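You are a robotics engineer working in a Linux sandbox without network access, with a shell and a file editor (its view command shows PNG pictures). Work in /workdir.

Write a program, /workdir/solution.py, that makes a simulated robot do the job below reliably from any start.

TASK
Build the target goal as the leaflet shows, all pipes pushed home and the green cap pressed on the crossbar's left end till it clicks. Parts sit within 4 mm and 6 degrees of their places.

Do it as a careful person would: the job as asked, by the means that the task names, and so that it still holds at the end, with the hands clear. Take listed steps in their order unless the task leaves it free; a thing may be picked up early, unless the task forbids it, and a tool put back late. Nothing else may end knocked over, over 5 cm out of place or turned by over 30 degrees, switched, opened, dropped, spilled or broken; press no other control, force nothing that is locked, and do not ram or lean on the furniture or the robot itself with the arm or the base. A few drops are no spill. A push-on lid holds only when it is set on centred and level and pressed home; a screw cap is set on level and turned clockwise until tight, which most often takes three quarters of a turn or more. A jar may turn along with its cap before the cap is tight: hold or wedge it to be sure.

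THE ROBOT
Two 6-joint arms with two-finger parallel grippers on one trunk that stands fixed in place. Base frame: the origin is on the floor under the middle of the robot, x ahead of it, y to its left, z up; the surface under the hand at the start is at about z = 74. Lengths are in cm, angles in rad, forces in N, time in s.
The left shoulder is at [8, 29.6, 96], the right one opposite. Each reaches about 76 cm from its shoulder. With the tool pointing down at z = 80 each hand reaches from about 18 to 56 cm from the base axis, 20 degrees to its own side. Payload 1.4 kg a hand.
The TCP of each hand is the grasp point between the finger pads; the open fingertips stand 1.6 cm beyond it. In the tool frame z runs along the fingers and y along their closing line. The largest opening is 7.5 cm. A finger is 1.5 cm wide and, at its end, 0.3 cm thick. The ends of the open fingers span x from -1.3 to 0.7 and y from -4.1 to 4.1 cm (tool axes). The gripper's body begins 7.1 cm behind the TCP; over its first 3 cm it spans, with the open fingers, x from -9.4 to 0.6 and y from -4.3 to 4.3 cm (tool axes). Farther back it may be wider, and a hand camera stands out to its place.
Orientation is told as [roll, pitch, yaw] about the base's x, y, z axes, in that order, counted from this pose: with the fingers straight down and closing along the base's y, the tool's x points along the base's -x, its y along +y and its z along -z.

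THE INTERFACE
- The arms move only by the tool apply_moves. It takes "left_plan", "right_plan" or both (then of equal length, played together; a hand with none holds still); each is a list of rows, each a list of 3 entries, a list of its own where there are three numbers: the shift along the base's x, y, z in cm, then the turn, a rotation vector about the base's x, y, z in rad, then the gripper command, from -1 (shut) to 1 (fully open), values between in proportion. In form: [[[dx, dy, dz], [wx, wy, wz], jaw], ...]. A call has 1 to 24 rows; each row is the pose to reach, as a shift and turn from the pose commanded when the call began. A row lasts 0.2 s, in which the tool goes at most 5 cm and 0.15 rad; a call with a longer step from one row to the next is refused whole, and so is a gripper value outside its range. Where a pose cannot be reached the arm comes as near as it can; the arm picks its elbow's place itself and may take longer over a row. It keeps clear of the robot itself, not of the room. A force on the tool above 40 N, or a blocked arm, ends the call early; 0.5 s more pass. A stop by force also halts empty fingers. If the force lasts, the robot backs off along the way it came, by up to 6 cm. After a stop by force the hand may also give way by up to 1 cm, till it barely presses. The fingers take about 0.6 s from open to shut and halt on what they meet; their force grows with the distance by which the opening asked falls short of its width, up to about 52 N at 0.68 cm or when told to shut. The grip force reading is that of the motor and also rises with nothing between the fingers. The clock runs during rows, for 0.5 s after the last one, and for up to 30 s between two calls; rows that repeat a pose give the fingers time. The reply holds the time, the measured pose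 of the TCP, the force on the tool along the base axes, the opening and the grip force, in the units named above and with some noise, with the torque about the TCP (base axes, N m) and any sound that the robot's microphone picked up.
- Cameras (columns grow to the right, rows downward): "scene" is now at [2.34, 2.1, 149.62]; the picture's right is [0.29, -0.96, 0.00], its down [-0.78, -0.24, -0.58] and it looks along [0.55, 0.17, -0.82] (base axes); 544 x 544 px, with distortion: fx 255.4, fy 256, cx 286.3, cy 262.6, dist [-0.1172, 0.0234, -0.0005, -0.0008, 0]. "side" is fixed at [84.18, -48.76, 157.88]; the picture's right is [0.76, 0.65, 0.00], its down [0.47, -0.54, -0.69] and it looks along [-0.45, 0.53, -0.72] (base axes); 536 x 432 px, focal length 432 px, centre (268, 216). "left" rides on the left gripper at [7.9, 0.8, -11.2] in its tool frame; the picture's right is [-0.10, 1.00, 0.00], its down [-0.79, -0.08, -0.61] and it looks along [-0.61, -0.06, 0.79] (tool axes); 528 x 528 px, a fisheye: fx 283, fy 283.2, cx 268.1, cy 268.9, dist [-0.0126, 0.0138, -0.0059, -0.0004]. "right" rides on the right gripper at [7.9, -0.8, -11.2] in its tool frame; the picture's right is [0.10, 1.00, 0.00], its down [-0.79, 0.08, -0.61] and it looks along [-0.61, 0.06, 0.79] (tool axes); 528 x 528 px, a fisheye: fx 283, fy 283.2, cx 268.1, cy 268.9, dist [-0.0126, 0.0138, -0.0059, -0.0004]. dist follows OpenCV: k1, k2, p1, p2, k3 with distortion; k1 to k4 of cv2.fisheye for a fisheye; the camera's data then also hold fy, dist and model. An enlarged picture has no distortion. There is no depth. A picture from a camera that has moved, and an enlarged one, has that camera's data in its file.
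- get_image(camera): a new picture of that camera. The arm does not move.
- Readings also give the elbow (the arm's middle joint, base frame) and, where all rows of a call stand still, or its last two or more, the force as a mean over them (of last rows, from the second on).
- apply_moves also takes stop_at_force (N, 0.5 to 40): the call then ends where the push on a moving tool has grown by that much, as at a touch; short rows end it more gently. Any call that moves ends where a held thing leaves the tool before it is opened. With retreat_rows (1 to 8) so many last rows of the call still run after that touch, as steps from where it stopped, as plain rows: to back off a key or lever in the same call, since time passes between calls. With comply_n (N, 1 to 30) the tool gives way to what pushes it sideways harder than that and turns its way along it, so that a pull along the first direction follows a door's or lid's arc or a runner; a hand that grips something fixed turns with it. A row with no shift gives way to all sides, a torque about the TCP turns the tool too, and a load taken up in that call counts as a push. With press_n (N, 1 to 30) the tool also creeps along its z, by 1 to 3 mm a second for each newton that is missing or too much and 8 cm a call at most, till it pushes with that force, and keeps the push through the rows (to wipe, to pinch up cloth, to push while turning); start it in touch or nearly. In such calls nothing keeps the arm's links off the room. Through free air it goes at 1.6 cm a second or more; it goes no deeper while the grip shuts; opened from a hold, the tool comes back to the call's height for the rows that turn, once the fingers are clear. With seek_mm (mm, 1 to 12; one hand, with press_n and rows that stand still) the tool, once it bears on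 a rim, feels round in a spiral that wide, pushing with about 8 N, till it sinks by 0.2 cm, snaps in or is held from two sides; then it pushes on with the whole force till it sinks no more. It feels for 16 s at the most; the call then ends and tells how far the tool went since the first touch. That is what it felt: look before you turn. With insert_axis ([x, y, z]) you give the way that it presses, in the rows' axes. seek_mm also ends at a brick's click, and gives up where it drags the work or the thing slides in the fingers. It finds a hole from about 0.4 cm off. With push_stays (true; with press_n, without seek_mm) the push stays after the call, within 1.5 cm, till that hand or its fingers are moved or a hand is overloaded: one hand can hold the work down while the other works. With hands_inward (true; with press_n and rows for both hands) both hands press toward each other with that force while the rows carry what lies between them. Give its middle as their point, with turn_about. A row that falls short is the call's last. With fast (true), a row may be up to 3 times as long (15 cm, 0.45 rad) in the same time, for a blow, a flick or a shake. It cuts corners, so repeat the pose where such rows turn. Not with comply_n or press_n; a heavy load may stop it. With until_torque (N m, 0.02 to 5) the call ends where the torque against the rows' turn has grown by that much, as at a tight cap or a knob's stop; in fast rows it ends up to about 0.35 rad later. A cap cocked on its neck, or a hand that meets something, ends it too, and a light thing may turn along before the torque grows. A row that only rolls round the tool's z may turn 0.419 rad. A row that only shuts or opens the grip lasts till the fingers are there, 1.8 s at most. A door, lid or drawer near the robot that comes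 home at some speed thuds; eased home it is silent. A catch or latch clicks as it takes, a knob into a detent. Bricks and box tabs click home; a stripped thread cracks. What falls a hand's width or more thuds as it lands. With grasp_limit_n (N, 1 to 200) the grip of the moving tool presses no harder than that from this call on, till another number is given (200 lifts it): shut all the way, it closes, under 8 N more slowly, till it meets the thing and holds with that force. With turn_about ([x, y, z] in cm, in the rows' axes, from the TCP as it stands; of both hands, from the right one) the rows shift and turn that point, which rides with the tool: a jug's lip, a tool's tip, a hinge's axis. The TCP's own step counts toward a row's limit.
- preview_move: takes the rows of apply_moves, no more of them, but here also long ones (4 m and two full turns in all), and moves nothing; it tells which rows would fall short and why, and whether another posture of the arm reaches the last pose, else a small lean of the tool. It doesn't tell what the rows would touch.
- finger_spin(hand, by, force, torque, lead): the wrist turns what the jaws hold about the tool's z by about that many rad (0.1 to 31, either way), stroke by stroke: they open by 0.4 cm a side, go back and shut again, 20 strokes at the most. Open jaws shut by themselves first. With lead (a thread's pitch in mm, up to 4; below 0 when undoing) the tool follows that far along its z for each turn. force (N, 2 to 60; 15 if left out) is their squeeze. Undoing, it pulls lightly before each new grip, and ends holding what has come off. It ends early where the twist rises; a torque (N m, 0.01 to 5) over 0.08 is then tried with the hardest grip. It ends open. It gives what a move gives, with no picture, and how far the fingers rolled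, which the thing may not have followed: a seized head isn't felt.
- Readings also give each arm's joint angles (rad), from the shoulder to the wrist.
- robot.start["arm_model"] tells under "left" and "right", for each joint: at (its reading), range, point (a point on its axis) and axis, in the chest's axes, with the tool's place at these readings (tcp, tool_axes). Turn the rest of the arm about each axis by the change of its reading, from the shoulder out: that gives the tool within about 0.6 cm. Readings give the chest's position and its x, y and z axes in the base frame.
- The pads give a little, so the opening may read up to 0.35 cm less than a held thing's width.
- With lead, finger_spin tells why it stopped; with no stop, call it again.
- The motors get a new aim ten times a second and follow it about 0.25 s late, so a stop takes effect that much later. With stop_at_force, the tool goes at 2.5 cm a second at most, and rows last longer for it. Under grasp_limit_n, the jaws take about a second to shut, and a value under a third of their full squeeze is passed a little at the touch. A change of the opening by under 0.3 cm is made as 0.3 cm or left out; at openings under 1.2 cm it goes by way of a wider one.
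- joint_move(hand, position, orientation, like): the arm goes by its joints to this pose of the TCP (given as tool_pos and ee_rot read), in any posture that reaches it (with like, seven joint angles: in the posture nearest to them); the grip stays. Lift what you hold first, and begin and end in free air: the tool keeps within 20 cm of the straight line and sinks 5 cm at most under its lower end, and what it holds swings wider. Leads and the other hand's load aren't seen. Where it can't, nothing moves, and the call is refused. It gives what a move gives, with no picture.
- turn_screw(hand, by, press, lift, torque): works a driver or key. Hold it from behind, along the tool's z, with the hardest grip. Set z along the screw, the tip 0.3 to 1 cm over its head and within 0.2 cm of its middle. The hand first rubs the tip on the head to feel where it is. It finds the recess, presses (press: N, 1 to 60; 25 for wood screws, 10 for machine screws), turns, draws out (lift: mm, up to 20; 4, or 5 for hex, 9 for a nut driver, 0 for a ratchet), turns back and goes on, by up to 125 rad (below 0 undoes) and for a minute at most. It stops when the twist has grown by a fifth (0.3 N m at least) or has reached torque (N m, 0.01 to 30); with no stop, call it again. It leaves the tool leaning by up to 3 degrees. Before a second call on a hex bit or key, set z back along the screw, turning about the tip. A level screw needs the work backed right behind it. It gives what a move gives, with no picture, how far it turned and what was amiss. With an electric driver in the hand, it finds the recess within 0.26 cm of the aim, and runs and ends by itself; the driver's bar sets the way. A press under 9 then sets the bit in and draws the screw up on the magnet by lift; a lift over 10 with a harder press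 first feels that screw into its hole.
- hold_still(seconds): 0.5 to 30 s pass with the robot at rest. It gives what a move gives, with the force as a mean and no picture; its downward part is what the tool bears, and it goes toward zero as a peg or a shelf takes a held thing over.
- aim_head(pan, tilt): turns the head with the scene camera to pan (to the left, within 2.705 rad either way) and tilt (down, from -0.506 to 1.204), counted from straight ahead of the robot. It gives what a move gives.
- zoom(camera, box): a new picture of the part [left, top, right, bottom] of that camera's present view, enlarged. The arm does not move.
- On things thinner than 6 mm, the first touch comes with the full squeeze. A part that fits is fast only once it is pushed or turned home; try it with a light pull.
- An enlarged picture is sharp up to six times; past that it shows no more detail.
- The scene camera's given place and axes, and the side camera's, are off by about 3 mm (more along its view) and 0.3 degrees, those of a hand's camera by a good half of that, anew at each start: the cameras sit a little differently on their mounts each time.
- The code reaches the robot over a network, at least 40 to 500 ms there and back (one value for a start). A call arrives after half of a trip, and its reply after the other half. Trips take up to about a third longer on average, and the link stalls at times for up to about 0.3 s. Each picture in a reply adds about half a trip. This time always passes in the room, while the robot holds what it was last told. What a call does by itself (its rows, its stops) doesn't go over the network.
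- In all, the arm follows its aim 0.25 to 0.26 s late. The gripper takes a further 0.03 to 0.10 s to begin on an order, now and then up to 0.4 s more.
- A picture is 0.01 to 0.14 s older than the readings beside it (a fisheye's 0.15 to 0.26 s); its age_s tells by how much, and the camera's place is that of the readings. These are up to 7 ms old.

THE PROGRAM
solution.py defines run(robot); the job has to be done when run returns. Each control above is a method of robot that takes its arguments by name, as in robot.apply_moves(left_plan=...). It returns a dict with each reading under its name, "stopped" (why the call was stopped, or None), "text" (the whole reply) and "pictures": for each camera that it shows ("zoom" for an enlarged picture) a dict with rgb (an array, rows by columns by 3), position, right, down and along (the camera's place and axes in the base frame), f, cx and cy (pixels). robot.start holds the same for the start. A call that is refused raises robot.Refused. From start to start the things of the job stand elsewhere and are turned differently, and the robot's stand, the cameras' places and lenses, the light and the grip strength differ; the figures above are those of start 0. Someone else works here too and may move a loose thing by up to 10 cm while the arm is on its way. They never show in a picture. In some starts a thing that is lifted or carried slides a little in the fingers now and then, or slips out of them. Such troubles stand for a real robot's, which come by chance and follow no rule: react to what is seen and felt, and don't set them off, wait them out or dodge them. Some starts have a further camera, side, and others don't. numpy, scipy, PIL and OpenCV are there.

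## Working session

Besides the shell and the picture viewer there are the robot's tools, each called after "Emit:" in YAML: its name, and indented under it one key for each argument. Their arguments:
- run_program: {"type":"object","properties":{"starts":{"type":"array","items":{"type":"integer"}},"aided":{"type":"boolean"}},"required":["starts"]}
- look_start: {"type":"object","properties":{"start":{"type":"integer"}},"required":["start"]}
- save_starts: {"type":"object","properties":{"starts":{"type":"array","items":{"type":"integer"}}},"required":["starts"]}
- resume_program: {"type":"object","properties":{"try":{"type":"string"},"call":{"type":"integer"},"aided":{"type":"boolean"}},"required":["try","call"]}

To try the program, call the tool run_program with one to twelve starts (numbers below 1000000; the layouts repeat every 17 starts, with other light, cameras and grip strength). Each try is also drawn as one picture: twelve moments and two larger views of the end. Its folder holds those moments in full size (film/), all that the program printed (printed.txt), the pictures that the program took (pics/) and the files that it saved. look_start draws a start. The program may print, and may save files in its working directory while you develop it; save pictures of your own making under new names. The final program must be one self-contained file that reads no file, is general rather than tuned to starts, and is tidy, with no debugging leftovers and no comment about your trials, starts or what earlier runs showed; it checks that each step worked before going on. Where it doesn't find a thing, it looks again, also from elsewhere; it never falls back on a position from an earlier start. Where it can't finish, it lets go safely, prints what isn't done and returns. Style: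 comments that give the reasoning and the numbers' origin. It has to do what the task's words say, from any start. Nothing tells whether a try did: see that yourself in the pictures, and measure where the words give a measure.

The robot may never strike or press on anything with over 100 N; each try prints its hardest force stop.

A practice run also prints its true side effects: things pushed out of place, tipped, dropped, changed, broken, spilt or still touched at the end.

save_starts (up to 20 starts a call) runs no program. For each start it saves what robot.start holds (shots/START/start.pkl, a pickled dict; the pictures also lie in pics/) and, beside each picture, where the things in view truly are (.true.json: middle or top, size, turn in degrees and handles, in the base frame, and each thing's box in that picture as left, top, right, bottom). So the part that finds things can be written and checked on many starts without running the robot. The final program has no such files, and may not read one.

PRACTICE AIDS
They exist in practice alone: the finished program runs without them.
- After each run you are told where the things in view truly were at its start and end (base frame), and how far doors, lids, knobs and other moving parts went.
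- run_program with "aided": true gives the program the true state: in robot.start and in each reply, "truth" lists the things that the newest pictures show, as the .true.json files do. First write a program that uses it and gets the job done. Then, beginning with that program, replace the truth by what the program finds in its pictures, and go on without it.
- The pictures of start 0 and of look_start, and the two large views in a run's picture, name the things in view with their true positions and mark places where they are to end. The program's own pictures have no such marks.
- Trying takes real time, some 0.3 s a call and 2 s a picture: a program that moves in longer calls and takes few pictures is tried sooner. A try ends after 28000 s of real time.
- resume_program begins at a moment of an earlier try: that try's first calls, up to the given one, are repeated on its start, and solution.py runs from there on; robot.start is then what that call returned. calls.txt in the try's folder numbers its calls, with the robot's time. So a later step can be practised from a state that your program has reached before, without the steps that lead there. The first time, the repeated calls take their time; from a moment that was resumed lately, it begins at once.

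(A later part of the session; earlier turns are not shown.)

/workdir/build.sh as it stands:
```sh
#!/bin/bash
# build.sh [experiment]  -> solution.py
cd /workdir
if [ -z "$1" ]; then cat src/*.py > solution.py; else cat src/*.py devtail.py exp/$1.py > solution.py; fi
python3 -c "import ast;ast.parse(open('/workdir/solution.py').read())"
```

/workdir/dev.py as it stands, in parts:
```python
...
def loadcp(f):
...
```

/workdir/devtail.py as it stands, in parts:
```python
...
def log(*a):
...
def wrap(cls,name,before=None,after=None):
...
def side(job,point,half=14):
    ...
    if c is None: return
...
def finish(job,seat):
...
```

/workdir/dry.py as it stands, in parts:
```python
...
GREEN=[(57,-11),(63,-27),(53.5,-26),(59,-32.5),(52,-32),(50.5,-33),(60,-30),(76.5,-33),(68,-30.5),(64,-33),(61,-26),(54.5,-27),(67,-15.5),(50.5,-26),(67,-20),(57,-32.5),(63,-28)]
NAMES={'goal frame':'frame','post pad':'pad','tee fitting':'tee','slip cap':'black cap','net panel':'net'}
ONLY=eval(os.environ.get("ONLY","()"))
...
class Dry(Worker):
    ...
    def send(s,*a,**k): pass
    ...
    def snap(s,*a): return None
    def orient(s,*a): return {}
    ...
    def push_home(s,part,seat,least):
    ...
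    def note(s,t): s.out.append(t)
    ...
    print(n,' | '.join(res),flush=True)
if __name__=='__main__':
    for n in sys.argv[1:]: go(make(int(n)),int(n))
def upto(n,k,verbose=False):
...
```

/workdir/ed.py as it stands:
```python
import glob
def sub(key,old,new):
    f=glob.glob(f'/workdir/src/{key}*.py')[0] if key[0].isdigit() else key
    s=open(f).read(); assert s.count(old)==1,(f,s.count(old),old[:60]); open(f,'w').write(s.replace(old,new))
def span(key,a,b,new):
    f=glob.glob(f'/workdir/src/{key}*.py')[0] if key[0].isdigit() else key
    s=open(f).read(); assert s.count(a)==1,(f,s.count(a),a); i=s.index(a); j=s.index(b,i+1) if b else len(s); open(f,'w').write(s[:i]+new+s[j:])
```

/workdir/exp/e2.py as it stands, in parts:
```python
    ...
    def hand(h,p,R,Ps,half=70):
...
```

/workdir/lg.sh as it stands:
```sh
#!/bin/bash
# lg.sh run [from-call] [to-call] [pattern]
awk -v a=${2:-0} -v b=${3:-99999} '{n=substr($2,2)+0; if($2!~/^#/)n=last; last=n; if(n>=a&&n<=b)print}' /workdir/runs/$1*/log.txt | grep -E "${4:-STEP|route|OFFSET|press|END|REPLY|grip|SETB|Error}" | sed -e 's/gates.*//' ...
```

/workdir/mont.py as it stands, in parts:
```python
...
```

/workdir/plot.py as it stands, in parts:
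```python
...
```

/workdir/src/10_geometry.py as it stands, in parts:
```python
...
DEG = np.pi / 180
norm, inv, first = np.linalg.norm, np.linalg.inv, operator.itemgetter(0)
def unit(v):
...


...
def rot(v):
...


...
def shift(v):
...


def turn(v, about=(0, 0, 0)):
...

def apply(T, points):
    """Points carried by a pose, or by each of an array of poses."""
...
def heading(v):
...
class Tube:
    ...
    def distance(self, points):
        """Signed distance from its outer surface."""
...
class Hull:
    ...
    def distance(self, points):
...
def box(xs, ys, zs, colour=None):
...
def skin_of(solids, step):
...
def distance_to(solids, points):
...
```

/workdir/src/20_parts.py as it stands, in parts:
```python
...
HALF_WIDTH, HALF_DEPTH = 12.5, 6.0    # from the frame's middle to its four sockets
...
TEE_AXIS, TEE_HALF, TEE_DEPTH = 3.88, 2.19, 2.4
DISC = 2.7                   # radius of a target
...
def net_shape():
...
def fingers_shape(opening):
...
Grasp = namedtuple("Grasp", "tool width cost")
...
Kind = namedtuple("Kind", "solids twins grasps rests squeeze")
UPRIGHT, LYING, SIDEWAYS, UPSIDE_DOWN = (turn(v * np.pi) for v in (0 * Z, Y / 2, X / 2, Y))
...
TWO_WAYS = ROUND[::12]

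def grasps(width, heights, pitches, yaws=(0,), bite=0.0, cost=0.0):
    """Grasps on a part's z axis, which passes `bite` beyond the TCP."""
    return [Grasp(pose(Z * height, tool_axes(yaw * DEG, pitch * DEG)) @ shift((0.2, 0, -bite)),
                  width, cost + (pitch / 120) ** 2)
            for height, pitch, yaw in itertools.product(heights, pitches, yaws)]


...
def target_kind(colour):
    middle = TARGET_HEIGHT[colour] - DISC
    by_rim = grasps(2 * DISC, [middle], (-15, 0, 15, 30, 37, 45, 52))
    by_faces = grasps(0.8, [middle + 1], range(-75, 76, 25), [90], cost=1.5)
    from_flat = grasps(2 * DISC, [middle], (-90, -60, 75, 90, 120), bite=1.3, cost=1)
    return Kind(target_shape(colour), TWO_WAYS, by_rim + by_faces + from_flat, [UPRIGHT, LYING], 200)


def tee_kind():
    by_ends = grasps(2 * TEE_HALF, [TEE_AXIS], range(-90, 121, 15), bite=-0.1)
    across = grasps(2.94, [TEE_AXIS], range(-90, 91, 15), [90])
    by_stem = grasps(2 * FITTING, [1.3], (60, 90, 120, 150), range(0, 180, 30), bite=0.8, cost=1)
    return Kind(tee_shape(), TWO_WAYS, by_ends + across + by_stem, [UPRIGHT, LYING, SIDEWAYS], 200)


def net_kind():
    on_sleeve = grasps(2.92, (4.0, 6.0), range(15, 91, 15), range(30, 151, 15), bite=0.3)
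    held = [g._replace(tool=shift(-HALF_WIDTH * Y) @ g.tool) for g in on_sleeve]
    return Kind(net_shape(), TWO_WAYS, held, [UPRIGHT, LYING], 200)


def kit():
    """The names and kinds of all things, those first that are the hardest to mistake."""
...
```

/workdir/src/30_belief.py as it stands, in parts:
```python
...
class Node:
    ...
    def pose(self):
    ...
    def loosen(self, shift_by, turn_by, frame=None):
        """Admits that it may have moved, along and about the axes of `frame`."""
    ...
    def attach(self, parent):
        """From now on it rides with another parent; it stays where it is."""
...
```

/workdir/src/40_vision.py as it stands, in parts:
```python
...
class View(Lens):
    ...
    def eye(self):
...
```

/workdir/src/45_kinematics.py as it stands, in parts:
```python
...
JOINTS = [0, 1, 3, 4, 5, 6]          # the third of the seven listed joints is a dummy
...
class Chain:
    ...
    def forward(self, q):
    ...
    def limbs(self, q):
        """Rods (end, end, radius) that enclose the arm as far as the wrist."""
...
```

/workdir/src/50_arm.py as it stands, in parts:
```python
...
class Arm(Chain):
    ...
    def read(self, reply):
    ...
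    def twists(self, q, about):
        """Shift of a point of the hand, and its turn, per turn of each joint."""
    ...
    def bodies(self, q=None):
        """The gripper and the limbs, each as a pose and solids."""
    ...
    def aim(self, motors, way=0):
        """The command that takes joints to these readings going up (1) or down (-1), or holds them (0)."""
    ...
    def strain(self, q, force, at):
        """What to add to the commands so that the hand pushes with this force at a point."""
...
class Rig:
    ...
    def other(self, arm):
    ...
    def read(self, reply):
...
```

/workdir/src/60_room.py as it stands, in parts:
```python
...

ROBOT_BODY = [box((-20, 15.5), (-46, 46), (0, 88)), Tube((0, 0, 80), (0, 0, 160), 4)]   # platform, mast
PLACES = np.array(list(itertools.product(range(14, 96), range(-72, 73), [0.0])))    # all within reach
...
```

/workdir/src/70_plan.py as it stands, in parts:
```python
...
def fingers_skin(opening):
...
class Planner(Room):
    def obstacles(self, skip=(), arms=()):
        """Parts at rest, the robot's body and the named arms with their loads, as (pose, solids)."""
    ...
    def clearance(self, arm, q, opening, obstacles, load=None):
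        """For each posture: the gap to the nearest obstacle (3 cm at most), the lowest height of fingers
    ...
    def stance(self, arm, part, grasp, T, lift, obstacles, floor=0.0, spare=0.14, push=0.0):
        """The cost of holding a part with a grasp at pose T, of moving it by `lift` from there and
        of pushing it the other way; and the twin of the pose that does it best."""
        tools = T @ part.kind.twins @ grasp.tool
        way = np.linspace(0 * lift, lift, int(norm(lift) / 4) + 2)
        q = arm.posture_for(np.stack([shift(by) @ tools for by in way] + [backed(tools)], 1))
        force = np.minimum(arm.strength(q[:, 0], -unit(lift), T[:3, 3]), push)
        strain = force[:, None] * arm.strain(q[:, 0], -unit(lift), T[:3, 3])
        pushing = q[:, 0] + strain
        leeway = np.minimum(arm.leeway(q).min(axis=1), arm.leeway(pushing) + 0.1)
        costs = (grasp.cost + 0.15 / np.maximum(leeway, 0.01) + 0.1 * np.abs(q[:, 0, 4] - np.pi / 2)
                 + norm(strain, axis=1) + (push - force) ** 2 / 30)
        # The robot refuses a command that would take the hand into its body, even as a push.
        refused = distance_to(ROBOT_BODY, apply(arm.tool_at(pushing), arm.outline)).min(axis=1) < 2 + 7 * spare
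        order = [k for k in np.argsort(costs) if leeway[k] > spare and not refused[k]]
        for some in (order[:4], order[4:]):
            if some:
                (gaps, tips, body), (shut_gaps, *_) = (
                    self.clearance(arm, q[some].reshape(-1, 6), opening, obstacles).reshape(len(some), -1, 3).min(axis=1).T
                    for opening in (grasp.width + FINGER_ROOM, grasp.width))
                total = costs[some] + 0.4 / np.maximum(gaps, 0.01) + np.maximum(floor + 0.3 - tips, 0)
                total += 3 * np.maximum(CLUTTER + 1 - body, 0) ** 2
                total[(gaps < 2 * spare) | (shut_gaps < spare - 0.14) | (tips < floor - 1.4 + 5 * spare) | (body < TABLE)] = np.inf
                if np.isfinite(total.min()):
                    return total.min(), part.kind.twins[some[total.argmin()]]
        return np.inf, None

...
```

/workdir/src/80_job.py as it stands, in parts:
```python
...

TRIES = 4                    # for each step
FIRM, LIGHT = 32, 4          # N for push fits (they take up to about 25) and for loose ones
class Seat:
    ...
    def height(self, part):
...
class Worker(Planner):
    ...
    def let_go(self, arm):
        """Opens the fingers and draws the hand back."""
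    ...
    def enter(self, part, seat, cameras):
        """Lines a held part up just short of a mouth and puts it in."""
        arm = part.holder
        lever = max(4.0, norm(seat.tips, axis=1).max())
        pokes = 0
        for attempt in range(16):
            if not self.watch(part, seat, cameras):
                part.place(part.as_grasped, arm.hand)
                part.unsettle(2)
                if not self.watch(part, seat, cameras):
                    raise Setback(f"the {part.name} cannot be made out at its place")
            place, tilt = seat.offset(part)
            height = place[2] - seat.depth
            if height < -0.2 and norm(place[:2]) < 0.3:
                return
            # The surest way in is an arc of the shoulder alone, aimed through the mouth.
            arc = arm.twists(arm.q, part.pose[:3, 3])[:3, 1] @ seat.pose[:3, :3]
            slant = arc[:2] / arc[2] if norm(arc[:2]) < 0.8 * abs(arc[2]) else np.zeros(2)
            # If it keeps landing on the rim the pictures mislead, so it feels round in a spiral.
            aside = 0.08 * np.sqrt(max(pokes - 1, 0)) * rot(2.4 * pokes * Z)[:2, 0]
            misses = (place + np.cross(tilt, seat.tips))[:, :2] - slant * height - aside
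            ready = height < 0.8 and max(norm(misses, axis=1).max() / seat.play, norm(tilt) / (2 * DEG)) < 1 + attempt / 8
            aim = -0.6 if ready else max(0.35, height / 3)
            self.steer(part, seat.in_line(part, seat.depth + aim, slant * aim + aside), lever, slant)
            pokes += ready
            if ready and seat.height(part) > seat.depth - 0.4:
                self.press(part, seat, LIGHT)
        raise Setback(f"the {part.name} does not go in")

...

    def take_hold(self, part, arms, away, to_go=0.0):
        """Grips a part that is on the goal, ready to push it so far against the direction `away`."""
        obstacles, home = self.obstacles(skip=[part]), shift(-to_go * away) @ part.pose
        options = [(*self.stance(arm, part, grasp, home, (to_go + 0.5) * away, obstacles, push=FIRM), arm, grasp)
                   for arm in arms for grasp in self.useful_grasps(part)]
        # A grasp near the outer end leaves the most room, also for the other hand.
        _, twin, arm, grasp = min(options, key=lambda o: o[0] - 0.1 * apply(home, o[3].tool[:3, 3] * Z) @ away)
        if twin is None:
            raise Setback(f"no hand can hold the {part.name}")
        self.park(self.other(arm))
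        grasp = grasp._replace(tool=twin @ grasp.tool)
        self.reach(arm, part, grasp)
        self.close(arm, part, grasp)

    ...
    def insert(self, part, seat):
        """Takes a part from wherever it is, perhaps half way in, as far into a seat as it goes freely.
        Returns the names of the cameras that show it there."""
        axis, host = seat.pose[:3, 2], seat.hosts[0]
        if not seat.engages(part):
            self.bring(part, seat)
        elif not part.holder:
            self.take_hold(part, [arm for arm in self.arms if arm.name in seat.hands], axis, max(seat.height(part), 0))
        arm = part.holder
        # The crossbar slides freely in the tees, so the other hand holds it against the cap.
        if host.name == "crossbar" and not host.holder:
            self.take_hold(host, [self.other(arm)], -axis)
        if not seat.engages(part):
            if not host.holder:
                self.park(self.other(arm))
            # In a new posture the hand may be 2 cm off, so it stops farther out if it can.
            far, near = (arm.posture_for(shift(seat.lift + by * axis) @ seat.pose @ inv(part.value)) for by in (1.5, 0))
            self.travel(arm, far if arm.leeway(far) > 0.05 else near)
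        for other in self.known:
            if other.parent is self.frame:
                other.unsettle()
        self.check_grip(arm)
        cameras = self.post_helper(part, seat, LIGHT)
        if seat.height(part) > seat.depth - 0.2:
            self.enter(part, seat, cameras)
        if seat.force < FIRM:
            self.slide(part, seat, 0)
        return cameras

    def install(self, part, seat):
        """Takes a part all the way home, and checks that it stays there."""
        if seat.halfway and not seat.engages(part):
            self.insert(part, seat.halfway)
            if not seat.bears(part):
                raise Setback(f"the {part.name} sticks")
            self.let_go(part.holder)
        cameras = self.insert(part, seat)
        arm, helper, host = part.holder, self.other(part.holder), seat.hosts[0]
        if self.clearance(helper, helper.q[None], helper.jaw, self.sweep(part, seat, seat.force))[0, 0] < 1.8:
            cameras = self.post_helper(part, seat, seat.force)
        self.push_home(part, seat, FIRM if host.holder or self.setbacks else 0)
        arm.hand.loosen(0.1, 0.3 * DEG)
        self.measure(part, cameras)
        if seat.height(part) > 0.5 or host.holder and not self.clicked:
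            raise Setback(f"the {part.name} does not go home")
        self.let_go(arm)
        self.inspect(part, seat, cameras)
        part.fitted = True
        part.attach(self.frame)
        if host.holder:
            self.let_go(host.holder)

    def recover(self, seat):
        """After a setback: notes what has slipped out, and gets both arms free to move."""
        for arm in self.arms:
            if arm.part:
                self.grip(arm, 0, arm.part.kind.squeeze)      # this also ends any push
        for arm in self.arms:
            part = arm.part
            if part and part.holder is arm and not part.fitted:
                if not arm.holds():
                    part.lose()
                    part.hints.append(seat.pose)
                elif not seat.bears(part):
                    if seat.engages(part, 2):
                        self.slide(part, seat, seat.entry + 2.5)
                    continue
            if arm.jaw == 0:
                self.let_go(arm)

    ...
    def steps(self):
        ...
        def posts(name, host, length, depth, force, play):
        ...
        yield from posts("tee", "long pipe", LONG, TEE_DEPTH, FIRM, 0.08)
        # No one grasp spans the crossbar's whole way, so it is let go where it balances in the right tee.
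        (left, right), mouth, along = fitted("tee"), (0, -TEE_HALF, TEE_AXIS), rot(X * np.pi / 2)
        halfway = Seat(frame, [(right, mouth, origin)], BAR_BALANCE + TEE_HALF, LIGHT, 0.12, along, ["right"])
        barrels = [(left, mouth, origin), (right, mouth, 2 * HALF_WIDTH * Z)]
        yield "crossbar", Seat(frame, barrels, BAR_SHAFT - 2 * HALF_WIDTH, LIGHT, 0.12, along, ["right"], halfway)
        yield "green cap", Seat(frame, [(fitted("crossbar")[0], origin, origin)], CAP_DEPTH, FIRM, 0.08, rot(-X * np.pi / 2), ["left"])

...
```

```bash
cd /workdir && ls runs/020_start63/*.pkl runs/020_start58/*.pkl | tr '\n' ' '; python3 - <<'E'
from dev import *
job=loadcp('runs/020_start63/cp_0185.pkl'); a=job.right
q=np.array([0.541,-0.148,2.63,0.377,2.342,1.175]); T=a.forward(q)
P=apply(T,a.palm_skin); d=distance_to(ROBOT_BODY,P); print(d.min(),P[d.argmin()],a.palm_skin[d.argmin()],'lens',apply(T,a.camera.value[:3,3]))
P=apply(T,a.outline);print(P[-2],distance_to(ROBOT_BODY,P))
print([(x.round(1),y.round(1),r) for x,y,r in a.limbs(q)])
# closest accepted approaches to the body in all runs
rows=[]
for dd in glob.glob('runs/0*'):
    try: calls,_=pickle.load(open(dd+'/calls.pkl','rb'))
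    except Exception: continue
    for c in calls:
        if c[1]!='apply_moves': continue
        for arm in job.arms:
            if arm.name+'_plan' in c[2]:
                q=np.array(c[3][arm.name+'_joint angles'])[JOINTS]; P=apply(arm.forward(q),arm.outline); d=distance_to(ROBOT_BODY,P)
                bad="robot's body" in c[3]['text']
                if d.min()<5 or bad or q[2]>2.55: rows.append((d.min().round(1),P[d.argmin()].round(1),int(d.argmin()),q.round(2),dd[5:],c[0],bad))
for r in sorted(rows,key=first)[:45]: print(*r)
job=loadcp('runs/020_start58/cp_0938.pkl'); l,r=job.arms
ql=np.array([0.246,0.766,1.621,0.922,0.548,-0.129]);qr=np.array([1.189,0.67,1.281,1.028,2.08,-1.171])
for a in job.arms: a.value=a.value*0; a.hand.value=np.eye(4)
print(job.clearance(r,qr[None],4.5,l.bodies(ql)),job.clearance(l,ql[None],2.8,r.bodies(qr)))
for n,pts in(('palm',r.palm_skin),('fing',fingers_skin(4.5))):
    P=apply(r.forward(qr),pts)
    for T,S in l.bodies(ql):
        D=np.array([s.distance(apply(inv(T),P)) for s in S]); i,k=np.unravel_index(D.argmin(),D.shape); print(n,D.min().round(1),i,pts[k],apply(inv(T),P[k]))
E
```

```text
runs/020_start58/calls.pkl runs/020_start58/cp_0025.pkl runs/020_start58/cp_0088.pkl runs/020_start58/cp_0168.pkl runs/020_start58/cp_0222.pkl runs/020_start58/cp_0297.pkl runs/020_start58/cp_0338.pkl runs/020_start58/cp_0384.pkl runs/020_start58/cp_0426.pkl runs/020_start58/cp_0469.pkl runs/020_start58/cp_0525.pkl runs/020_start58/cp_0578.pkl runs/020_start58/cp_0628.pkl runs/020_start58/cp_0689.pkl runs/020_start58/cp_0753.pkl runs/020_start58/cp_0808.pkl runs/020_start58/cp_0938.pkl runs/020_start58/cp_1011.pkl runs/020_start58/start.pkl runs/020_start63/calls.pkl runs/020_start63/cp_0025.pkl runs/020_start63/cp_0112.pkl runs/020_start63/cp_0185.pkl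 runs/020_start63/cp_0251.pkl runs/020_start63/cp_0301.pkl runs/020_start63/cp_0348.pkl runs/020_start63/start.pkl 1.079874281371218 [ 16.58  -16.601  86.11 ] [  9.931  -2.116 -12.519] lens [ 19.308 -17.118  86.727]
[ 17.417 -15.713  86.894] [11.049 12.216 16.909 18.076  6.005  7.172 11.866 13.032  1.917 15.019]
[(array([  7.7, -29. ,  96. ]), array([  4.4, -31. , 122.1]), 4.8), (array([  4.4, -31. , 122.1]), array([ 10.4, -27.3, 122.9]), 4.8), (array([ 10.4, -27.3, 122.9]), array([ 21.3, -20.8, 106.4]), 3.8), (array([ 21.3, -20.8, 106.4]), array([ 28. , -16.8, 101. ]), 4.0), (array([ 28. , -16.8, 101. ]), array([ 23.1, -19.7,  99.3]), 3.8)]
1.8 [ 17.3 -15.7  86.9] 8 [ 0.55 -0.15  2.63  0.37  2.34  1.17] 020_start63 196 True
1.9 [17.4 26.3 86.9] 8 [ 0.33  0.01  2.66 -0.02  1.93  0.15] 016_start15 242 False
1.9 [17.4 26.3 87.3] 8 [ 0.32 -0.01  2.66  0.    1.93  0.15] 016_start15 244 False
1.9 [ 17.4 -15.7  86.9] 8 [ 0.54 -0.15  2.63  0.38  2.34  1.18] 020_start63 192 True
2.0 [ 17.5 -15.4  85.9] 8 [ 0.56 -0.1   2.64  0.33  2.35  1.19] 020_start63 201 False
2.2 [ 17.6 -42.3  90.2] 8 [-0.48 -0.03  2.51  0.18  1.35 -0.42] 019_start37 336 False
2.2 [ 17.7 -36.8  89.9] 8 [-0.29 -0.1   2.59  0.12  1.46 -0.19] 019_start39 286 False
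2.3 [17.8  3.5 86.9] 8 [ 1.01  0.27  2.5  -0.84  2.05  0.94] 019_start37 810 False
2.3 [ 17.8 -36.7  89.9] 8 [-0.28 -0.1   2.59  0.12  1.46 -0.19] 019_start39 287 False
3.0 [18.5 -9.3 85.6] 6 [ 0.9   0.27  2.48 -0.05  1.28 -0.54] 019_start39 687 False
3.1 [ 18.6 -11.6  89.9] 6 [ 0.84  0.06  2.49  0.17  1.25 -0.6 ] 019_start39 685 False
3.1 [18.6 -9.3 85.6] 6 [ 0.89  0.27  2.48 -0.05  1.27 -0.55] 019_start39 691 False
3.1 [18.6 -9.3 90.2] 6 [ 0.89  0.11  2.42  0.17  1.27 -0.55] 019_start39 692 False
3.2 [18.7 -9.3 85.7] 6 [ 0.89  0.26  2.48 -0.05  1.27 -0.55] 019_start39 689 False
3.3 [18.8 12.1 91.1] 3 [ 1.27  0.74  1.28  1.01  2.11 -1.24] 020_start58 967 False
3.4 [ 18.9 -27.9  88.4] 8 [0.08 0.2  2.48 0.2  1.6  0.15] 013_start10 707 False
3.4 [ 11.  -49.4  88.7] 8 [-0.9   0.27  2.37  0.27  1.45 -0.61] 019_start39 147 False
3.4 [ 11.  -49.4  88.7] 8 [-0.9   0.27  2.37  0.27  1.45 -0.61] 019_start39 149 False
3.4 [18.9 -0.2 89.8] 8 [0.94 0.46 1.88 0.38 1.94 0.79] 019_start39 327 False
3.5 [19.  14.2 86.9] 8 [1.08 0.83 1.4  0.4  1.92 1.05] 019_start37 469 False
3.5 [ 19.  -17.7  91. ] 8 [ 0.42 -0.25  2.52  0.49  2.3   1.  ] 020_start63 206 False
3.6 [ 19.1 -28.   88.4] 8 [0.08 0.2  2.48 0.19 1.6  0.15] 013_start10 709 False
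3.6 [ 19.1 -28.   88.4] 8 [0.08 0.2  2.48 0.19 1.6  0.15] 013_start10 711 False
3.6 [ 19.1 -27.9  88.3] 8 [0.08 0.21 2.48 0.2  1.6  0.15] 015_start10 1415 False
3.6 [ 19.1 -27.9  88.3] 8 [0.08 0.21 2.48 0.2  1.6  0.15] 015_start10 1417 False
3.8 [19.3 12.5 87.1] 8 [0.68 0.23 2.35 0.1  1.89 0.58] 019_start37 418 False
3.8 [19.3 12.5 87.1] 8 [0.68 0.23 2.35 0.1  1.89 0.57] 019_start37 419 False
3.8 [ 19.3 -33.8  88.5] 8 [-0.11  0.2   2.47  0.2   1.55 -0.11] 019_start37 661 False
3.8 [ 19.3 -33.8  88.5] 8 [-0.11  0.2   2.47  0.2   1.55 -0.11] 019_start37 663 False
3.9 [19.4 14.2 87.3] 8 [1.06 0.83 1.39 0.41 1.91 1.06] 019_start37 471 False
3.9 [19.4 -4.7 91.1] 4 [ 1.09  0.29  2.37 -0.59  1.6   0.04] 019_start39 493 False
4.0 [ 19.5 -17.6  83.3] 8 [0.42 0.02 2.7  0.03 2.3  1.01] 020_start63 203 False
4.0 [ 19.5 -17.5  83.3] 8 [0.42 0.02 2.7  0.03 2.3  1.01] 020_start63 205 False
4.1 [19.6 23.8 91.1] 8 [0.26 0.52 2.22 0.63 1.48 0.23] 016_start15 85 False
4.1 [19.6 23.6 90.9] 8 [0.26 0.52 2.22 0.62 1.48 0.24] 016_start15 87 False
4.1 [19.6 23.7 90.9] 8 [0.26 0.52 2.22 0.62 1.48 0.23] 016_start15 89 False
4.1 [19.6 27.5 88.1] 8 [0.25 0.03 2.58 0.03 1.89 0.08] 016_start15 248 False
4.1 [19.6 31.1 89.7] 7 [-0.04 -0.19  2.59  0.73  2.1   1.55] 019_start39 535 False
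4.1 [19.6 31.1 89.8] 7 [-0.04 -0.19  2.59  0.73  2.1   1.55] 019_start39 537 False
4.2 [19.7 18.4 86.5] 8 [1.07 0.88 1.44 0.11 1.81 1.2 ] 013_start10 507 False
4.2 [19.7 18.1 91.1] 8 [0.43 0.57 2.13 0.66 1.44 0.4 ] 016_start15 35 False
4.2 [19.7 18.1 91.1] 8 [0.43 0.57 2.13 0.65 1.44 0.4 ] 016_start15 37 False
4.2 [19.7 18.1 91. ] 8 [0.43 0.57 2.13 0.65 1.44 0.4 ] 016_start15 39 False
4.2 [19.7 26.1 89. ] 8 [ 0.29 -0.03  2.56  0.06  1.9   0.14] 016_start15 241 False
4.2 [ 19.7 -36.5  85.9] 8 [-0.26  0.13  2.59 -0.09  1.48 -0.17] 019_start39 289 False
[[ 0.939 90.825 93.456]] [[ 0.408 83.398 84.629]]
palm 6.2 4 [-9.4 -4.3 -7.1] [ 11.759  -6.122 -10.892]
palm 7.1 0 [ -5.702  -2.703 -19.5  ] [ 22.153  14.307 108.757]
fing 1.2 6 [-0.4  -2.55  1.6 ] [ 0.955 -5.298 -4.386]
fing 9.3 4 [-2.4   -3.125 -0.325] [34.011 11.241 93.632]
```

```bash
cd /workdir && python3 - <<'E'
from ed import *
sub('60','box((-20, 15.5), (-46, 46), (0, 88))','box((-20, 16.5), (-46, 46), (0, 88))')
sub('70','.min(axis=1) < 2 + 7 * spare','.min(axis=1) < 1 + 7 * spare')
sub('80','TRIES = 4 ','TRIES = 6 ')
sub('20','''    by_faces = grasps(0.8''','''    by_rim += [g._replace(tool=turn(X * roll * DEG, middle * Z) @ g.tool, cost=g.cost + abs(roll) / 50)
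               for g in by_rim[2:6:3] + by_rim[3:4] for roll in (-40, -20, 20, 40)]
    by_faces = grasps(0.8''')
sub('20','''    by_rim += [g._replace(tool=turn(X * roll * DEG, middle * Z) @ g.tool, cost=g.cost + abs(roll) / 50)
               for g in by_rim[2:6:3] + by_rim[3:4] for roll in (-40, -20, 20, 40)]
''','''    by_rim += [g._replace(tool=turn(X * roll * DEG, middle * Z) @ g.tool) for roll in (-40, -20, 20, 40)
               for g in grasps(2 * DISC, [middle], (15, 30, 42), cost=abs(roll) / 50)]
''')
sub('80','''            # The surest way in is an arc of the shoulder alone, aimed through the mouth.
            arc = arm.twists(arm.q, part.pose[:3, 3])[:3, 1] @ seat.pose[:3, :3]
''','''            # The surest way in is an arc of one shoulder joint alone, aimed through the mouth.
            arcs = arm.twists(arm.q, part.pose[:3, 3])[:3, :2].T @ seat.pose[:3, :3]
            arc = max(arcs, key=lambda way: abs(unit(way)[2]))
''')
sub('80','''            if ready and seat.height(part) > seat.depth - 0.4:''','''            if ready and seat.force and seat.height(part) > seat.depth - 0.4:''')
sub('80','''        self.push_home(part, seat, FIRM if host.holder or self.setbacks else 0)
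''','''        if seat.force:
            self.push_home(part, seat, FIRM if host.holder or self.setbacks else 0)
''')
sub('80','BAR_BALANCE + TEE_HALF, LIGHT,','BAR_BALANCE + TEE_HALF, 0,')
sub('80','BAR_SHAFT - 2 * HALF_WIDTH, LIGHT,','BAR_SHAFT - 2 * HALF_WIDTH, 0,')
sub('80','''so it is let go where it balances in the right tee.
''','''so it is let go where it balances in the right tee.
        # It is never pushed, as that would tip the posts.
''')
sub('80','''    def recover(self, seat):''','''    def lean(self, top):
        """How far the part on top of a post is from standing over the post's socket."""
        place = apply(inv(self.frame.pose), top.centre)
        return self.frame.pose[:3, :2] @ (place[:2] - np.sign(place[:2]) * (HALF_DEPTH, HALF_WIDTH))

    def gauge(self, top):
        """Looks at a post from two sides, and returns its lean."""
        goal, avoid = [part for part in self.known if part.fitted], X
        for part in goal[1:]:
            part.loosen((0.15, 0.15, 0.02), 0.6 * DEG, shift(part.centre))
        for arm in sorted(self.arms, key=lambda arm: arm.side * (self.frame.centre - top.centre)[1]):
            point = top.centre - 6 * Z
            if self.face(arm, point, avoid, lowest=84):
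                self.orient(self.snap(arm.name), goal)
                avoid = point - arm.camera.pose[:3, 3]
        return self.lean(top)

    def straighten(self, top):
        """A post can lean by 2 degrees in its socket and stays as it was last pushed, which may take
        its top over 4 mm from its place. It is eased back by a pull that grows till it moves."""
        for _ in range(2):
            if norm(self.gauge(top)) < 0.25:
                return
            self.take_hold(top, self.arms, Z, push=0)
            arm, pull = top.holder, np.zeros(3)
            for _ in range(25):
                if norm(self.lean(top)) > 0.06 and norm(pull) < 6:
                    pull -= 0.3 * unit(self.lean(top))
                    self.send({arm: [arm.aim(arm.anchor) + arm.strain(arm.q, pull, top.centre)] * 2})
            self.let_go(arm)

    def recover(self, seat):''')
sub('80','def take_hold(self, part, arms, away, to_go=0.0):','def take_hold(self, part, arms, away, push, to_go=0.0):')
sub('80','obstacles, push=FIRM), arm, grasp)','obstacles, push=push), arm, grasp)')
sub('80','if arm.name in seat.hands], axis, max(seat.height(part), 0))','if arm.name in seat.hands], axis, seat.force, max(seat.height(part), 0))')
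sub('80','[self.other(arm)], -axis)','[self.other(arm)], -axis, seat.force)')
E
cat > exp/g1.py <<'E'
def tr(job,top):
    r=job.robot.get_image(camera='scene'); t=[x for x in r['truth'] if x['name'] in('tee fitting','goal frame','crossbar')]
    log('TRUTH',[(x['name'][:3],x['centre'][:2],x['yaw'],x['tilt']) for x in t],'lean',job.lean(top))
wrap(Worker,'gauge',after=lambda s,r,c,dt,top:(log('GAUGE',top.name,r),tr(s,top)))
def _send(s,r,c,dt,cmds,**k):
    for a in cmds:
        if a.part and a.part.fitted and a.part.name!='crossbar': log('  pull',a.name,a.force,s.lean(a.part),a.hand.pose[:3,3],((a.motors-a.anchor)*1e3).round())
wrap(Rig,'send',after=_send)
def experiment(robot,job,tag):
    for p,(n,k) in zip(job.parts,kit()): p.kind=k
    job.setbacks=0
    for top in [p for p in job.parts if p.name in('tee','black cap')]:
        job.straighten(top); side(job,job.frame.centre+8*Z,20)
    finish(job,None)
E
./build.sh g1; echo /workdir/runs/020_start58/cp_1011.pkl > resume.txt
cat > tmp/b4.py <<'E'
exec(open('dry.py').read().replace("if __name__=='__main__'","if 0"))
def face(s,arm,point,*a,**k):
    r=Planner.face(s,arm,point,*a,**k); d=point-arm.camera.pose[:3,3]; s.note(arm.name[0]+('%d/%d/%d'%(norm(d),heading(d)/DEG,np.arcsin(-unit(d)[2])/DEG) if r else 'NO')); return r
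Dry.face=face
for n in sys.argv[1:]:
    job,part,seat=upto(int(n),15); part.place(seat.pose); part.fitted=True; part.attach(job.frame)
    for top in [p for p in job.parts if p.name in('tee','black cap')]:
        job.note('|'+top.name[0])
        try:
            job.gauge(top); job.take_hold(top,job.arms,Z,0); a=top.holder; job.note(a.name[0].upper()+'w%.1f'%a.width); job.let_go(a)
        except Setback as e: job.note('!!!'+str(e))
    print(n,*job.out,flush=True)
E
(python3 - 7 0 3 15 12 5 14 9 < tmp/b4.py > tmp/b4.txt 2>&1; python3 - 12 15 5 2 0 14 < dry.py > tmp/d3.txt 2>&1) > /dev/null 2>&1 &
sleep 45; cat tmp/b4.txt
```

```text
7 |t r24/89/24 l19/-30/24 !!!no hand can hold the tee |t l19/-74/24 r19/29/24 Lw2.9 |b r19/75/24 l33/-29/24 Rw2.8 |b l18/-74/24 r25/15/24 Lw2.8
0 |t r19/75/24 l19/-30/24 Rw2.9 |t l18/-74/39 r18/44/24 Lw2.9 |b r18/89/24 l33/-15/24 Rw2.8 |b l19/-74/24 r33/29/24 Lw2.8
3 |t r19/90/24 l18/-15/24 Rw2.9 |t l19/-90/24 r19/14/24 Rw2.9 |b r19/75/24 l32/-45/24 Rw2.8 |b l19/-90/24 r24/0/24 Rw2.8
15 |t r18/90/24 l19/-15/24 Rw2.9 |t l18/-90/24 r19/15/24 Rw2.9 |b r18/74/24 l33/-29/24 Rw2.8 |b l19/-90/24 r33/15/24 Lw2.8
12 |t r18/90/24 l19/-15/24 Rw2.9 |t l19/-74/39 r18/44/24 !!!no hand can hold the tee |b r19/90/24 l33/-30/24 Rw2.8 |b l19/-74/24 r33/30/24 Lw2.8
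5 |t r18/90/24 l19/-14/24 Rw2.9 |t l19/-89/24 r19/15/24 Lw2.9 |b l19/-89/24 r33/29/24 Lw2.8 |b r19/90/24 l33/-15/24 Rw2.8
14 |t r19/89/24 l19/-15/24 Rw2.9 |t l18/-90/24 r19/15/24 !!!no hand can hold the tee |b l18/-89/24 r33/15/24 Lw2.8 |b r18/90/24 l33/-29/24 Rw2.8
9 |t r19/74/24 l19/-30/24 !!!no hand can hold the tee |t l19/-74/24 r19/30/24 Lw2.9 |b l18/-90/24 r33/30/24 Lw2.8 |b r19/90/24 l32/-15/24 Rw2.8
```

```bash
cd /workdir && python3 - <<'E'
exec(open('dry.py').read().replace("if __name__=='__main__'","if 0"))
for n,k in((7,0),(9,0),(12,1),(14,1)):
    job,part,seat=upto(n,15); part.place(seat.pose); part.fitted=True; part.attach(job.frame)
    top=[p for p in job.parts if p.name=='tee'][k]; ob=job.obstacles(skip=[top]); out=[]
    for roll,y,pitch in itertools.product((-35,-20,20,35),(-1.7,0,1.7),(0,30,45,60)):
        g=grasps(2.94,[TEE_AXIS],[pitch],[90],bite=0.9)[0]; g=g._replace(tool=turn(Y*roll*DEG,TEE_AXIS*Z)@shift(y*Y)@g.tool)
        stem=top.solids[0].distance(apply(g.tool,skin_of(fingers_shape(2.94),0.3))).min()
        for arm in job.arms:
            c=job.stance(arm,top,g,top.pose,.5*Z,ob)[0]
            if np.isfinite(c): out.append((round(c,1),arm.name[0],roll,y,pitch,round(stem,2)))
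    print(n,*['%s'%' '.join(map(str,o))+';' for o in sorted(out)[:16]])
E
cat tmp/d3.txt | sed -e 's/pick//g' -e 's/ fit//g' -e 's/ | /|/g' -e 's/ pass/>/g' -e 's/ \(1[0-9]\|2[0-9]\)\/[6-9][0-9]//g' -e 's/|[0-9]*\([a-z]\):/|\1/g' -e 's/ zl.*//'
```

```text
7 0.7 r -35 1.7 0 -0.17; 0.7 r -20 1.7 30 0.27; 0.8 r -35 1.7 30 0.05; 0.8 r -20 0 30 -0.27; 0.8 r -20 1.7 0 0.07; 0.9 r -35 1.7 45 0.12; 0.9 r -20 -1.7 30 0.3; 0.9 r -20 0 0 -0.11; 0.9 r -20 1.7 45 0.36; 0.9 r 20 -1.7 0 0.41; 0.9 r 20 0 0 -0.11; 0.9 r 35 -1.7 0 0.14; 1.0 r -20 0 45 -0.33; 1.2 r -20 1.7 60 0.38; 1.3 r -35 1.7 60 0.09; 1.5 r -20 0 60 -0.34;
9 0.7 r -35 1.7 0 -0.17; 0.7 r -20 1.7 0 0.07; 0.7 r -20 1.7 30 0.27; 0.8 r -35 1.7 30 0.05; 0.8 r -20 0 0 -0.11; 0.8 r -20 0 30 -0.27; 0.9 r -35 1.7 45 0.12; 0.9 r -20 -1.7 30 0.3; 0.9 r -20 1.7 45 0.36; 0.9 r 20 -1.7 0 0.41; 0.9 r 20 0 0 -0.11; 1.0 l 35 -1.7 30 0.07; 1.0 r -20 0 45 -0.33; 1.0 r 35 -1.7 0 0.14; 1.2 r -20 1.7 60 0.38; 1.3 r -35 1.7 60 0.09;
12 0.6 l -35 -1.7 0 0.14; 0.7 l -20 -1.7 0 0.41; 0.7 l 20 0 0 -0.11; 0.7 l 20 1.7 0 0.07; 0.8 l -20 0 0 -0.11; 0.8 l 35 1.7 0 -0.17; 0.9 l -20 -1.7 30 0.3; 0.9 l -20 0 30 -0.27; 1.0 l -35 -1.7 30 0.07; 1.0 l -20 1.7 30 0.27; 1.1 l -35 1.7 30 0.05; 1.3 l 20 1.7 30 0.27; 1.5 l 35 1.7 30 0.05; 1.7 l 20 0 30 -0.27;
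14 0.7 l 20 0 0 -0.11; 0.7 l 20 1.7 0 0.07; 0.7 l 35 1.7 0 -0.17; 0.7 r -35 -1.7 30 0.07; 0.8 l -35 -1.7 0 0.14; 0.8 l -20 -1.7 0 0.41; 0.8 l -20 0 0 -0.11; 0.8 l 20 1.7 30 0.27; 0.9 l 20 0 30 -0.27; 0.9 l 35 1.7 30 0.05; 1.0 l 20 -1.7 30 0.3; 1.1 l 20 1.7 45 0.36; 1.2 l 35 1.7 45 0.12; 1.4 r -35 1.7 30 0.05; 1.4 r -20 -1.7 30 0.3; 1.5 l 20 0 45 -0.33;
12 0s:L|sL>|nR>|bL 33/73|bR|yL|oL|bR 24/57|lL|lL|pL|pL|tL|tR|cL>|gR> NO77/80 GAP[3.0, 3.0, 3.0] lee0.40/0.43
```

```bash
cd /workdir && python3 - <<'E'
from ed import *
sub('20','''def grasps(width, heights, pitches, yaws=(0,), bite=0.0, cost=0.0):
    """Grasps on a part's z axis, which passes `bite` beyond the TCP."""
    return [Grasp(pose(Z * height,''','''def grasps(width, heights, pitches, yaws=(0,), bite=0.0, cost=0.0, on=np.eye(4)):
    """Grasps on the z axis of a part, or of a frame `on` it; the axis passes `bite` beyond the TCP."""
    return [Grasp(on @ pose(Z * height,''')
span('20','    by_rim += [g._replace','    by_faces','''    for roll in (-40, -20, 20, 40):
        by_rim += grasps(2 * DISC, [middle], (15, 30, 42), cost=abs(roll) / 50, on=turn(X * roll * DEG, middle * Z))
''')
sub('20','''    by_stem = grasps(''','''    for y, roll in itertools.product((-1.7, 1.7), (-20, 20)):        # aslant, beside the stem
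        across += grasps(2.94, [0], (0, 30), [90], bite=0.9, cost=2.5, on=pose((0, y, TEE_AXIS), rot(Y * roll * DEG)))
    by_stem = grasps(''')
span('20','    on_sleeve = grasps','\n\ndef kit','''    on_sleeve = grasps(2.92, (4.0, 6.0), range(15, 91, 15), range(30, 151, 15), bite=0.3, on=shift(-HALF_WIDTH * Y))
    return Kind(net_shape(), TWO_WAYS, on_sleeve, [UPRIGHT, LYING], 200)
''')
E
./build.sh g1; python3 - 7 12 < tmp/b4.py
```

```text
7 |t r24/89/24 l19/-30/24 Rw2.9 |t l19/-74/24 r19/29/24 Lw2.9 |b r19/75/24 l33/-29/24 Rw2.8 |b l18/-74/24 r25/14/24 Lw2.8
12 |t r18/90/24 l19/-15/24 Rw2.9 |t l19/-74/39 r18/44/24 Lw2.9 |b r19/90/24 l33/-30/24 Rw2.8 |b l19/-75/24 r33/30/24 Lw2.8
```

Emit:
resume_program:
  try: "020_start58"
  call: 1011
  aided: true

```text
start 58: the program ran to its end; ended at 2094 s after 77 calls; force stops 0; side effects: none; picture: runs/021_start58/film.png
truly, at the start (base frame, cm): goal frame middle [58.7, -6.1, 76.9], turned -90.0 degrees; long pipe middle [46.3, 22.6, 76.9], turned -90.0 degrees; short pipe middle [64.8, 22.6, 76.9], turned -90.0 degrees; post pad middle [39.6, 34.8, 80.1], turned 162.0 degrees; tee fitting middle [41.8, -28.0, 77.3], turned -90.0 degrees; slip cap middle [58.7, -32.5, 75.7], turned 1.0 degrees; long pipe middle [46.3, 17.1, 76.9], turned -90.0 degrees; short pipe middle [64.8, 17.1, 76.9], turned -90.0 degrees; post pad middle [44.8, 42.0, 79.5], turned -136.0 degrees; tee fitting middle [49.3, -28.0, 77.3], turned -90.0 degrees; slip cap middle [64.9, -29.4, 75.7], turned -172.0 degrees; net panel middle [54.8, -43.5, 78.6], turned 0.0 degrees; yellow target middle [54.8, -36.5, 78.4], turned -90.0 degrees; blue target middle [64.8, -36.5, 80.4], turned -90.0 degrees; orange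 target middle [44.8, -36.5, 78.4], turned -90.0 degrees; crossbar middle [54.8, 28.1, 76.9], turned -90.0 degrees
truly, at the end (base frame, cm): goal frame middle [58.7, -6.1, 76.9], turned -90.0 degrees; long pipe middle [52.6, -18.5, 85.4], turned 62.0 degrees; short pipe middle [64.6, -18.6, 83.4], turned -115.0 degrees; post pad middle [52.8, 6.5, 85.4], turned 55.0 degrees; tee fitting middle [52.6, -18.4, 94.2], turned -90.0 degrees; slip cap middle [64.6, -18.6, 89.2], turned 105.0 degrees; long pipe middle [52.7, 6.4, 85.4], turned 133.0 degrees; short pipe middle [64.8, 6.3, 83.4], turned -65.0 degrees; post pad middle [52.6, -18.6, 85.4], turned 150.0 degrees; tee fitting middle [52.6, 6.4, 94.2], turned -90.0 degrees; slip cap middle [64.8, 6.3, 89.2], turned -86.0 degrees; net panel middle [64.7, -6.1, 83.9], turned 90.0 degrees; yellow target middle [58.2, 0.7, 78.2], turned -90.0 degrees; blue target middle [58.2, -6.1, 80.2], turned -90.0 degrees; orange target middle [58.2, -12.9, 78.2], turned -90.0 degrees; crossbar middle [52.6, -6.1, 95.4], turned 180.0 degrees
missing [] setbacks []
```

```bash
cd /workdir; W=250 ./lg.sh 021 0 2000 'GAUGE|TRUTH|pull|grip|SETB' | sed -e "s/('goa', \[58.7, -6.1\], -90.0, 0), //" -e "s/, -90.0//g"; cat tmp/d3.txt | sed -e 's/pick//g' -e 's/ fit//g' -e 's/ | /|/g' -e 's/ pass/>/g' -e 's/ \(1[0-9]\|2[0-9]\)\/[6-9][0-9]//g' -e 's/|[0-9]*\([a-z]\):/|\1/g' -e 's/ zl.*//'
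```

```text
#1017 GAUGE tee [-0.08 0.5 -0. ]
#1018 TRUTH [('tee', [52.5, -18.1], 2), ('tee', [52.5, 6.4], 1), ('cro', [52.5, -5.7], 180.0, 90)] lean [-0.08 0.5 -0. ]
#1027 grip right (0, 200) 2.81 53.8
#1028 pull right [-1. -0.3 -1.1] [ 0.11 0.38 -0. ] [ 52.29 -17.2 95.87] [-2. 0. 2. 0. 0. 0.]
#1029 pull right [-0.3 -0.2 0.1] [ 0.13 0.42 -0. ] [ 52.31 -17.16 95.9 ] [0. 0. 0. 0. 2. 0.]
#1030 pull right [0. 1.2 0.7] [ 0.14 0.36 -0. ] [ 52.32 -17.21 95.89] [-2. 0. 0. 0. 2. 0.]
#1031 pull right [-1.6 -0.8 0.3] [ 0.13 0.35 -0. ] [ 52.31 -17.22 95.89] [-2. 0. 0. 2. 2. 0.]
#1032 pull right [1.2 0.6 1.3] [ 0.14 0.29 -0. ] [ 52.32 -17.27 95.88] [-3. 0. 0. 2. 4. 0.]
#1033 pull right [-1.6 0.3 0.3] [ 0.13 0.31 -0. ] [ 52.32 -17.26 95.88] [-3. 0. 0. 2. 2. 0.]
#1034 pull right [0.8 0. 1.7] [ 0.15 0.26 -0. ] [ 52.33 -17.31 95.87] [-3. 0. 0. 2. 6. 0.]
#1035 pull right [0.8 0.9 0.9] [ 0.15 0.26 -0. ] [ 52.33 -17.31 95.87] [-3. 0. 0. 2. 6. 0.]
#1036 pull right [0.9 1.1 1.5] [ 0.15 0.26 -0. ] [ 52.33 -17.31 95.87] [-3. 0. 0. 2. 6. 0.]
#1037 pull right [0.2 0.7 1.7] [ 0.15 0.24 -0. ] [ 52.34 -17.33 95.87] [-3. 0. 0. 2. 7. 0.]
#1038 pull right [-0.8 0.7 2.3] [ 0.13 0.23 -0. ] [ 52.31 -17.33 95.83] [-3. 0. 2. 2. 7. 0.]
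#1039 pull right [0.4 1.1 2.6] [ 0.1 0.23 -0. ] [ 52.29 -17.34 95.85] [-3. 0. 0. 4. 7. 0.]
#1040 pull right [0.4 0.9 3.7] [ 0.12 0.13 -0. ] [ 52.31 -17.42 95.84] [-5. 0. 0. 4. 9. 2.]
#1041 pull right [-0.4 1.4 3.5] [ 0.13 0.13 -0. ] [ 52.32 -17.43 95.84] [-5. 0. 0. 4. 9. 0.]
#1042 pull right [0.6 2.2 2.7] [ 0.12 0.13 -0. ] [ 52.31 -17.43 95.84] [-5. 0. 0. 4. 9. 2.]
#1043 pull right [-0.1 1.3 3.8] [ 0.1 0.09 -0. ] [ 52.3 -17.46 95.82] [-5. 0. 0. 5. 11. 2.]
#1044 pull right [-1. 1.3 3.2] [ 0.05 -0.11 -0. ] [ 52.26 -17.66 95.78] [-9. 0. 0. 9. 11. 2.]
#1045 pull right [-0.4 1.2 4.2] [ 0.06 -0.15 -0. ] [ 52.27 -17.7 95.78] [-9. 0. 0. 9. 13. 2.]
#1046 pull right [0.8 0.3 4. ] [ 0.06 -0.15 -0. ] [ 52.27 -17.7 95.78] [-9. 0. 0. 9. 13. 2.]
#1047 pull right [1. 0.5 3.8] [ 0.06 -0.13 -0. ] [ 52.26 -17.68 95.78] [-9. 0. 0. 9. 11. 2.]
#1048 pull right [1.7 0.7 2.9] [ 0.06 -0.13 -0. ] [ 52.26 -17.68 95.78] [-9. 0. 0. 9. 11. 2.]
#1049 pull right [-0.5 0.6 2.8] [ 0.04 -0.1 -0. ] [ 52.25 -17.65 95.78] [-9. 0. 0. 9. 9. 4.]
#1050 pull right [1.4 0.8 3.3] [-0.02 -0.05 0. ] [ 52.19 -17.6 95.76] [-7. 0. 0. 11. 9. 2.]
#1051 grip right (4.61,) 4.63 0.0
#1057 GAUGE tee [-0.01 0.18 -0. ]
#1058 TRUTH [('tee', [52.6, -18.4], 2), ('tee', [52.6, 6.4], 1), ('cro', [52.6, -6.1], 180.0, 90)] lean [-0.01 0.18 -0. ]
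#1065 GAUGE tee [-0.07 -0.03 0. ]
#1066 TRUTH [('tee', [52.6, -18.4], 2), ('tee', [52.6, 6.4], 1), ('cro', [52.6, -6.1], 180.0, 90)] lean [-0.07 -0.03 0. ]
#1073 GAUGE black cap [ 0.01 0.11 -0. ]
#1074 TRUTH [('tee', [52.6, -18.4], 2), ('tee', [52.6, 6.4], 1), ('cro', [52.6, -6.1], 180.0, 90)] lean [ 0.01 0.11 -0. ]
#1081 GAUGE black cap [ 0.03 0.01 -0. ]
#1082 TRUTH [('tee', [52.6, -18.4], 2), ('tee', [52.6, 6.4], 1), ('cro', [52.6, -6.1], 180.0, 90)] lean [ 0.03 0.01 -0. ]
12 0s:L|sL>|nR>|bL 33/73|bR|yL|oL|bR 24/57|lL|lL|pL|pL|tL|tR|cL>|gR> NO77/80 GAP[3.0, 3.0, 3.0] lee0.40/0.43
15 0s:L 33/56|sR 33/54|nR|bR 26N|bR|yR 33/84|oR|bR 25/57|lL 27N|lL 24N|pL|pL|tL|tR put R|cL>|gR put L NO68/62 GAP[3.0, 3.0, 3.0] lee0.16/0.16
5 0s:L|sL 27N|nR|bR|bR|yR 33/78|oR 33/85|bR 33/84|lL>|lL>|pL|pL|tR|tR put R|cR|gR> NO61/60 GAP[3.0, 3.0, 3.0] lee0.56/0.22
2 0s:L 25/59|sL|nR|bR|bR|yR 33/78|oR 33/84|bR 33/58|lL>|lL 24N|pL|pL|tR|tR|cL>|gR> NO64/69 GAP[3.0, 3.0, 3.0] lee0.92/0.18
0 0s:L 33/70 44/51|sL> 23N|nR>|bL|bR 23N|yL|oL|bR 32/57|lL 32/66 33/65|lL 27N|pL|pL|tL|tL|cL>|gR> NO74/65 GAP[3.0, 3.0, 3.0] lee0.80/0.22
14 0s:L 33/64|sL>|nR|bL|bR|yR 32/80|oR 33/67|bR 33/57|lL 44/65|lL|pL|pL|tL 26N|tR|cL>|gR> NO70/84 GAP[3.0, 3.0, 3.0] lee0.55/0.34
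```

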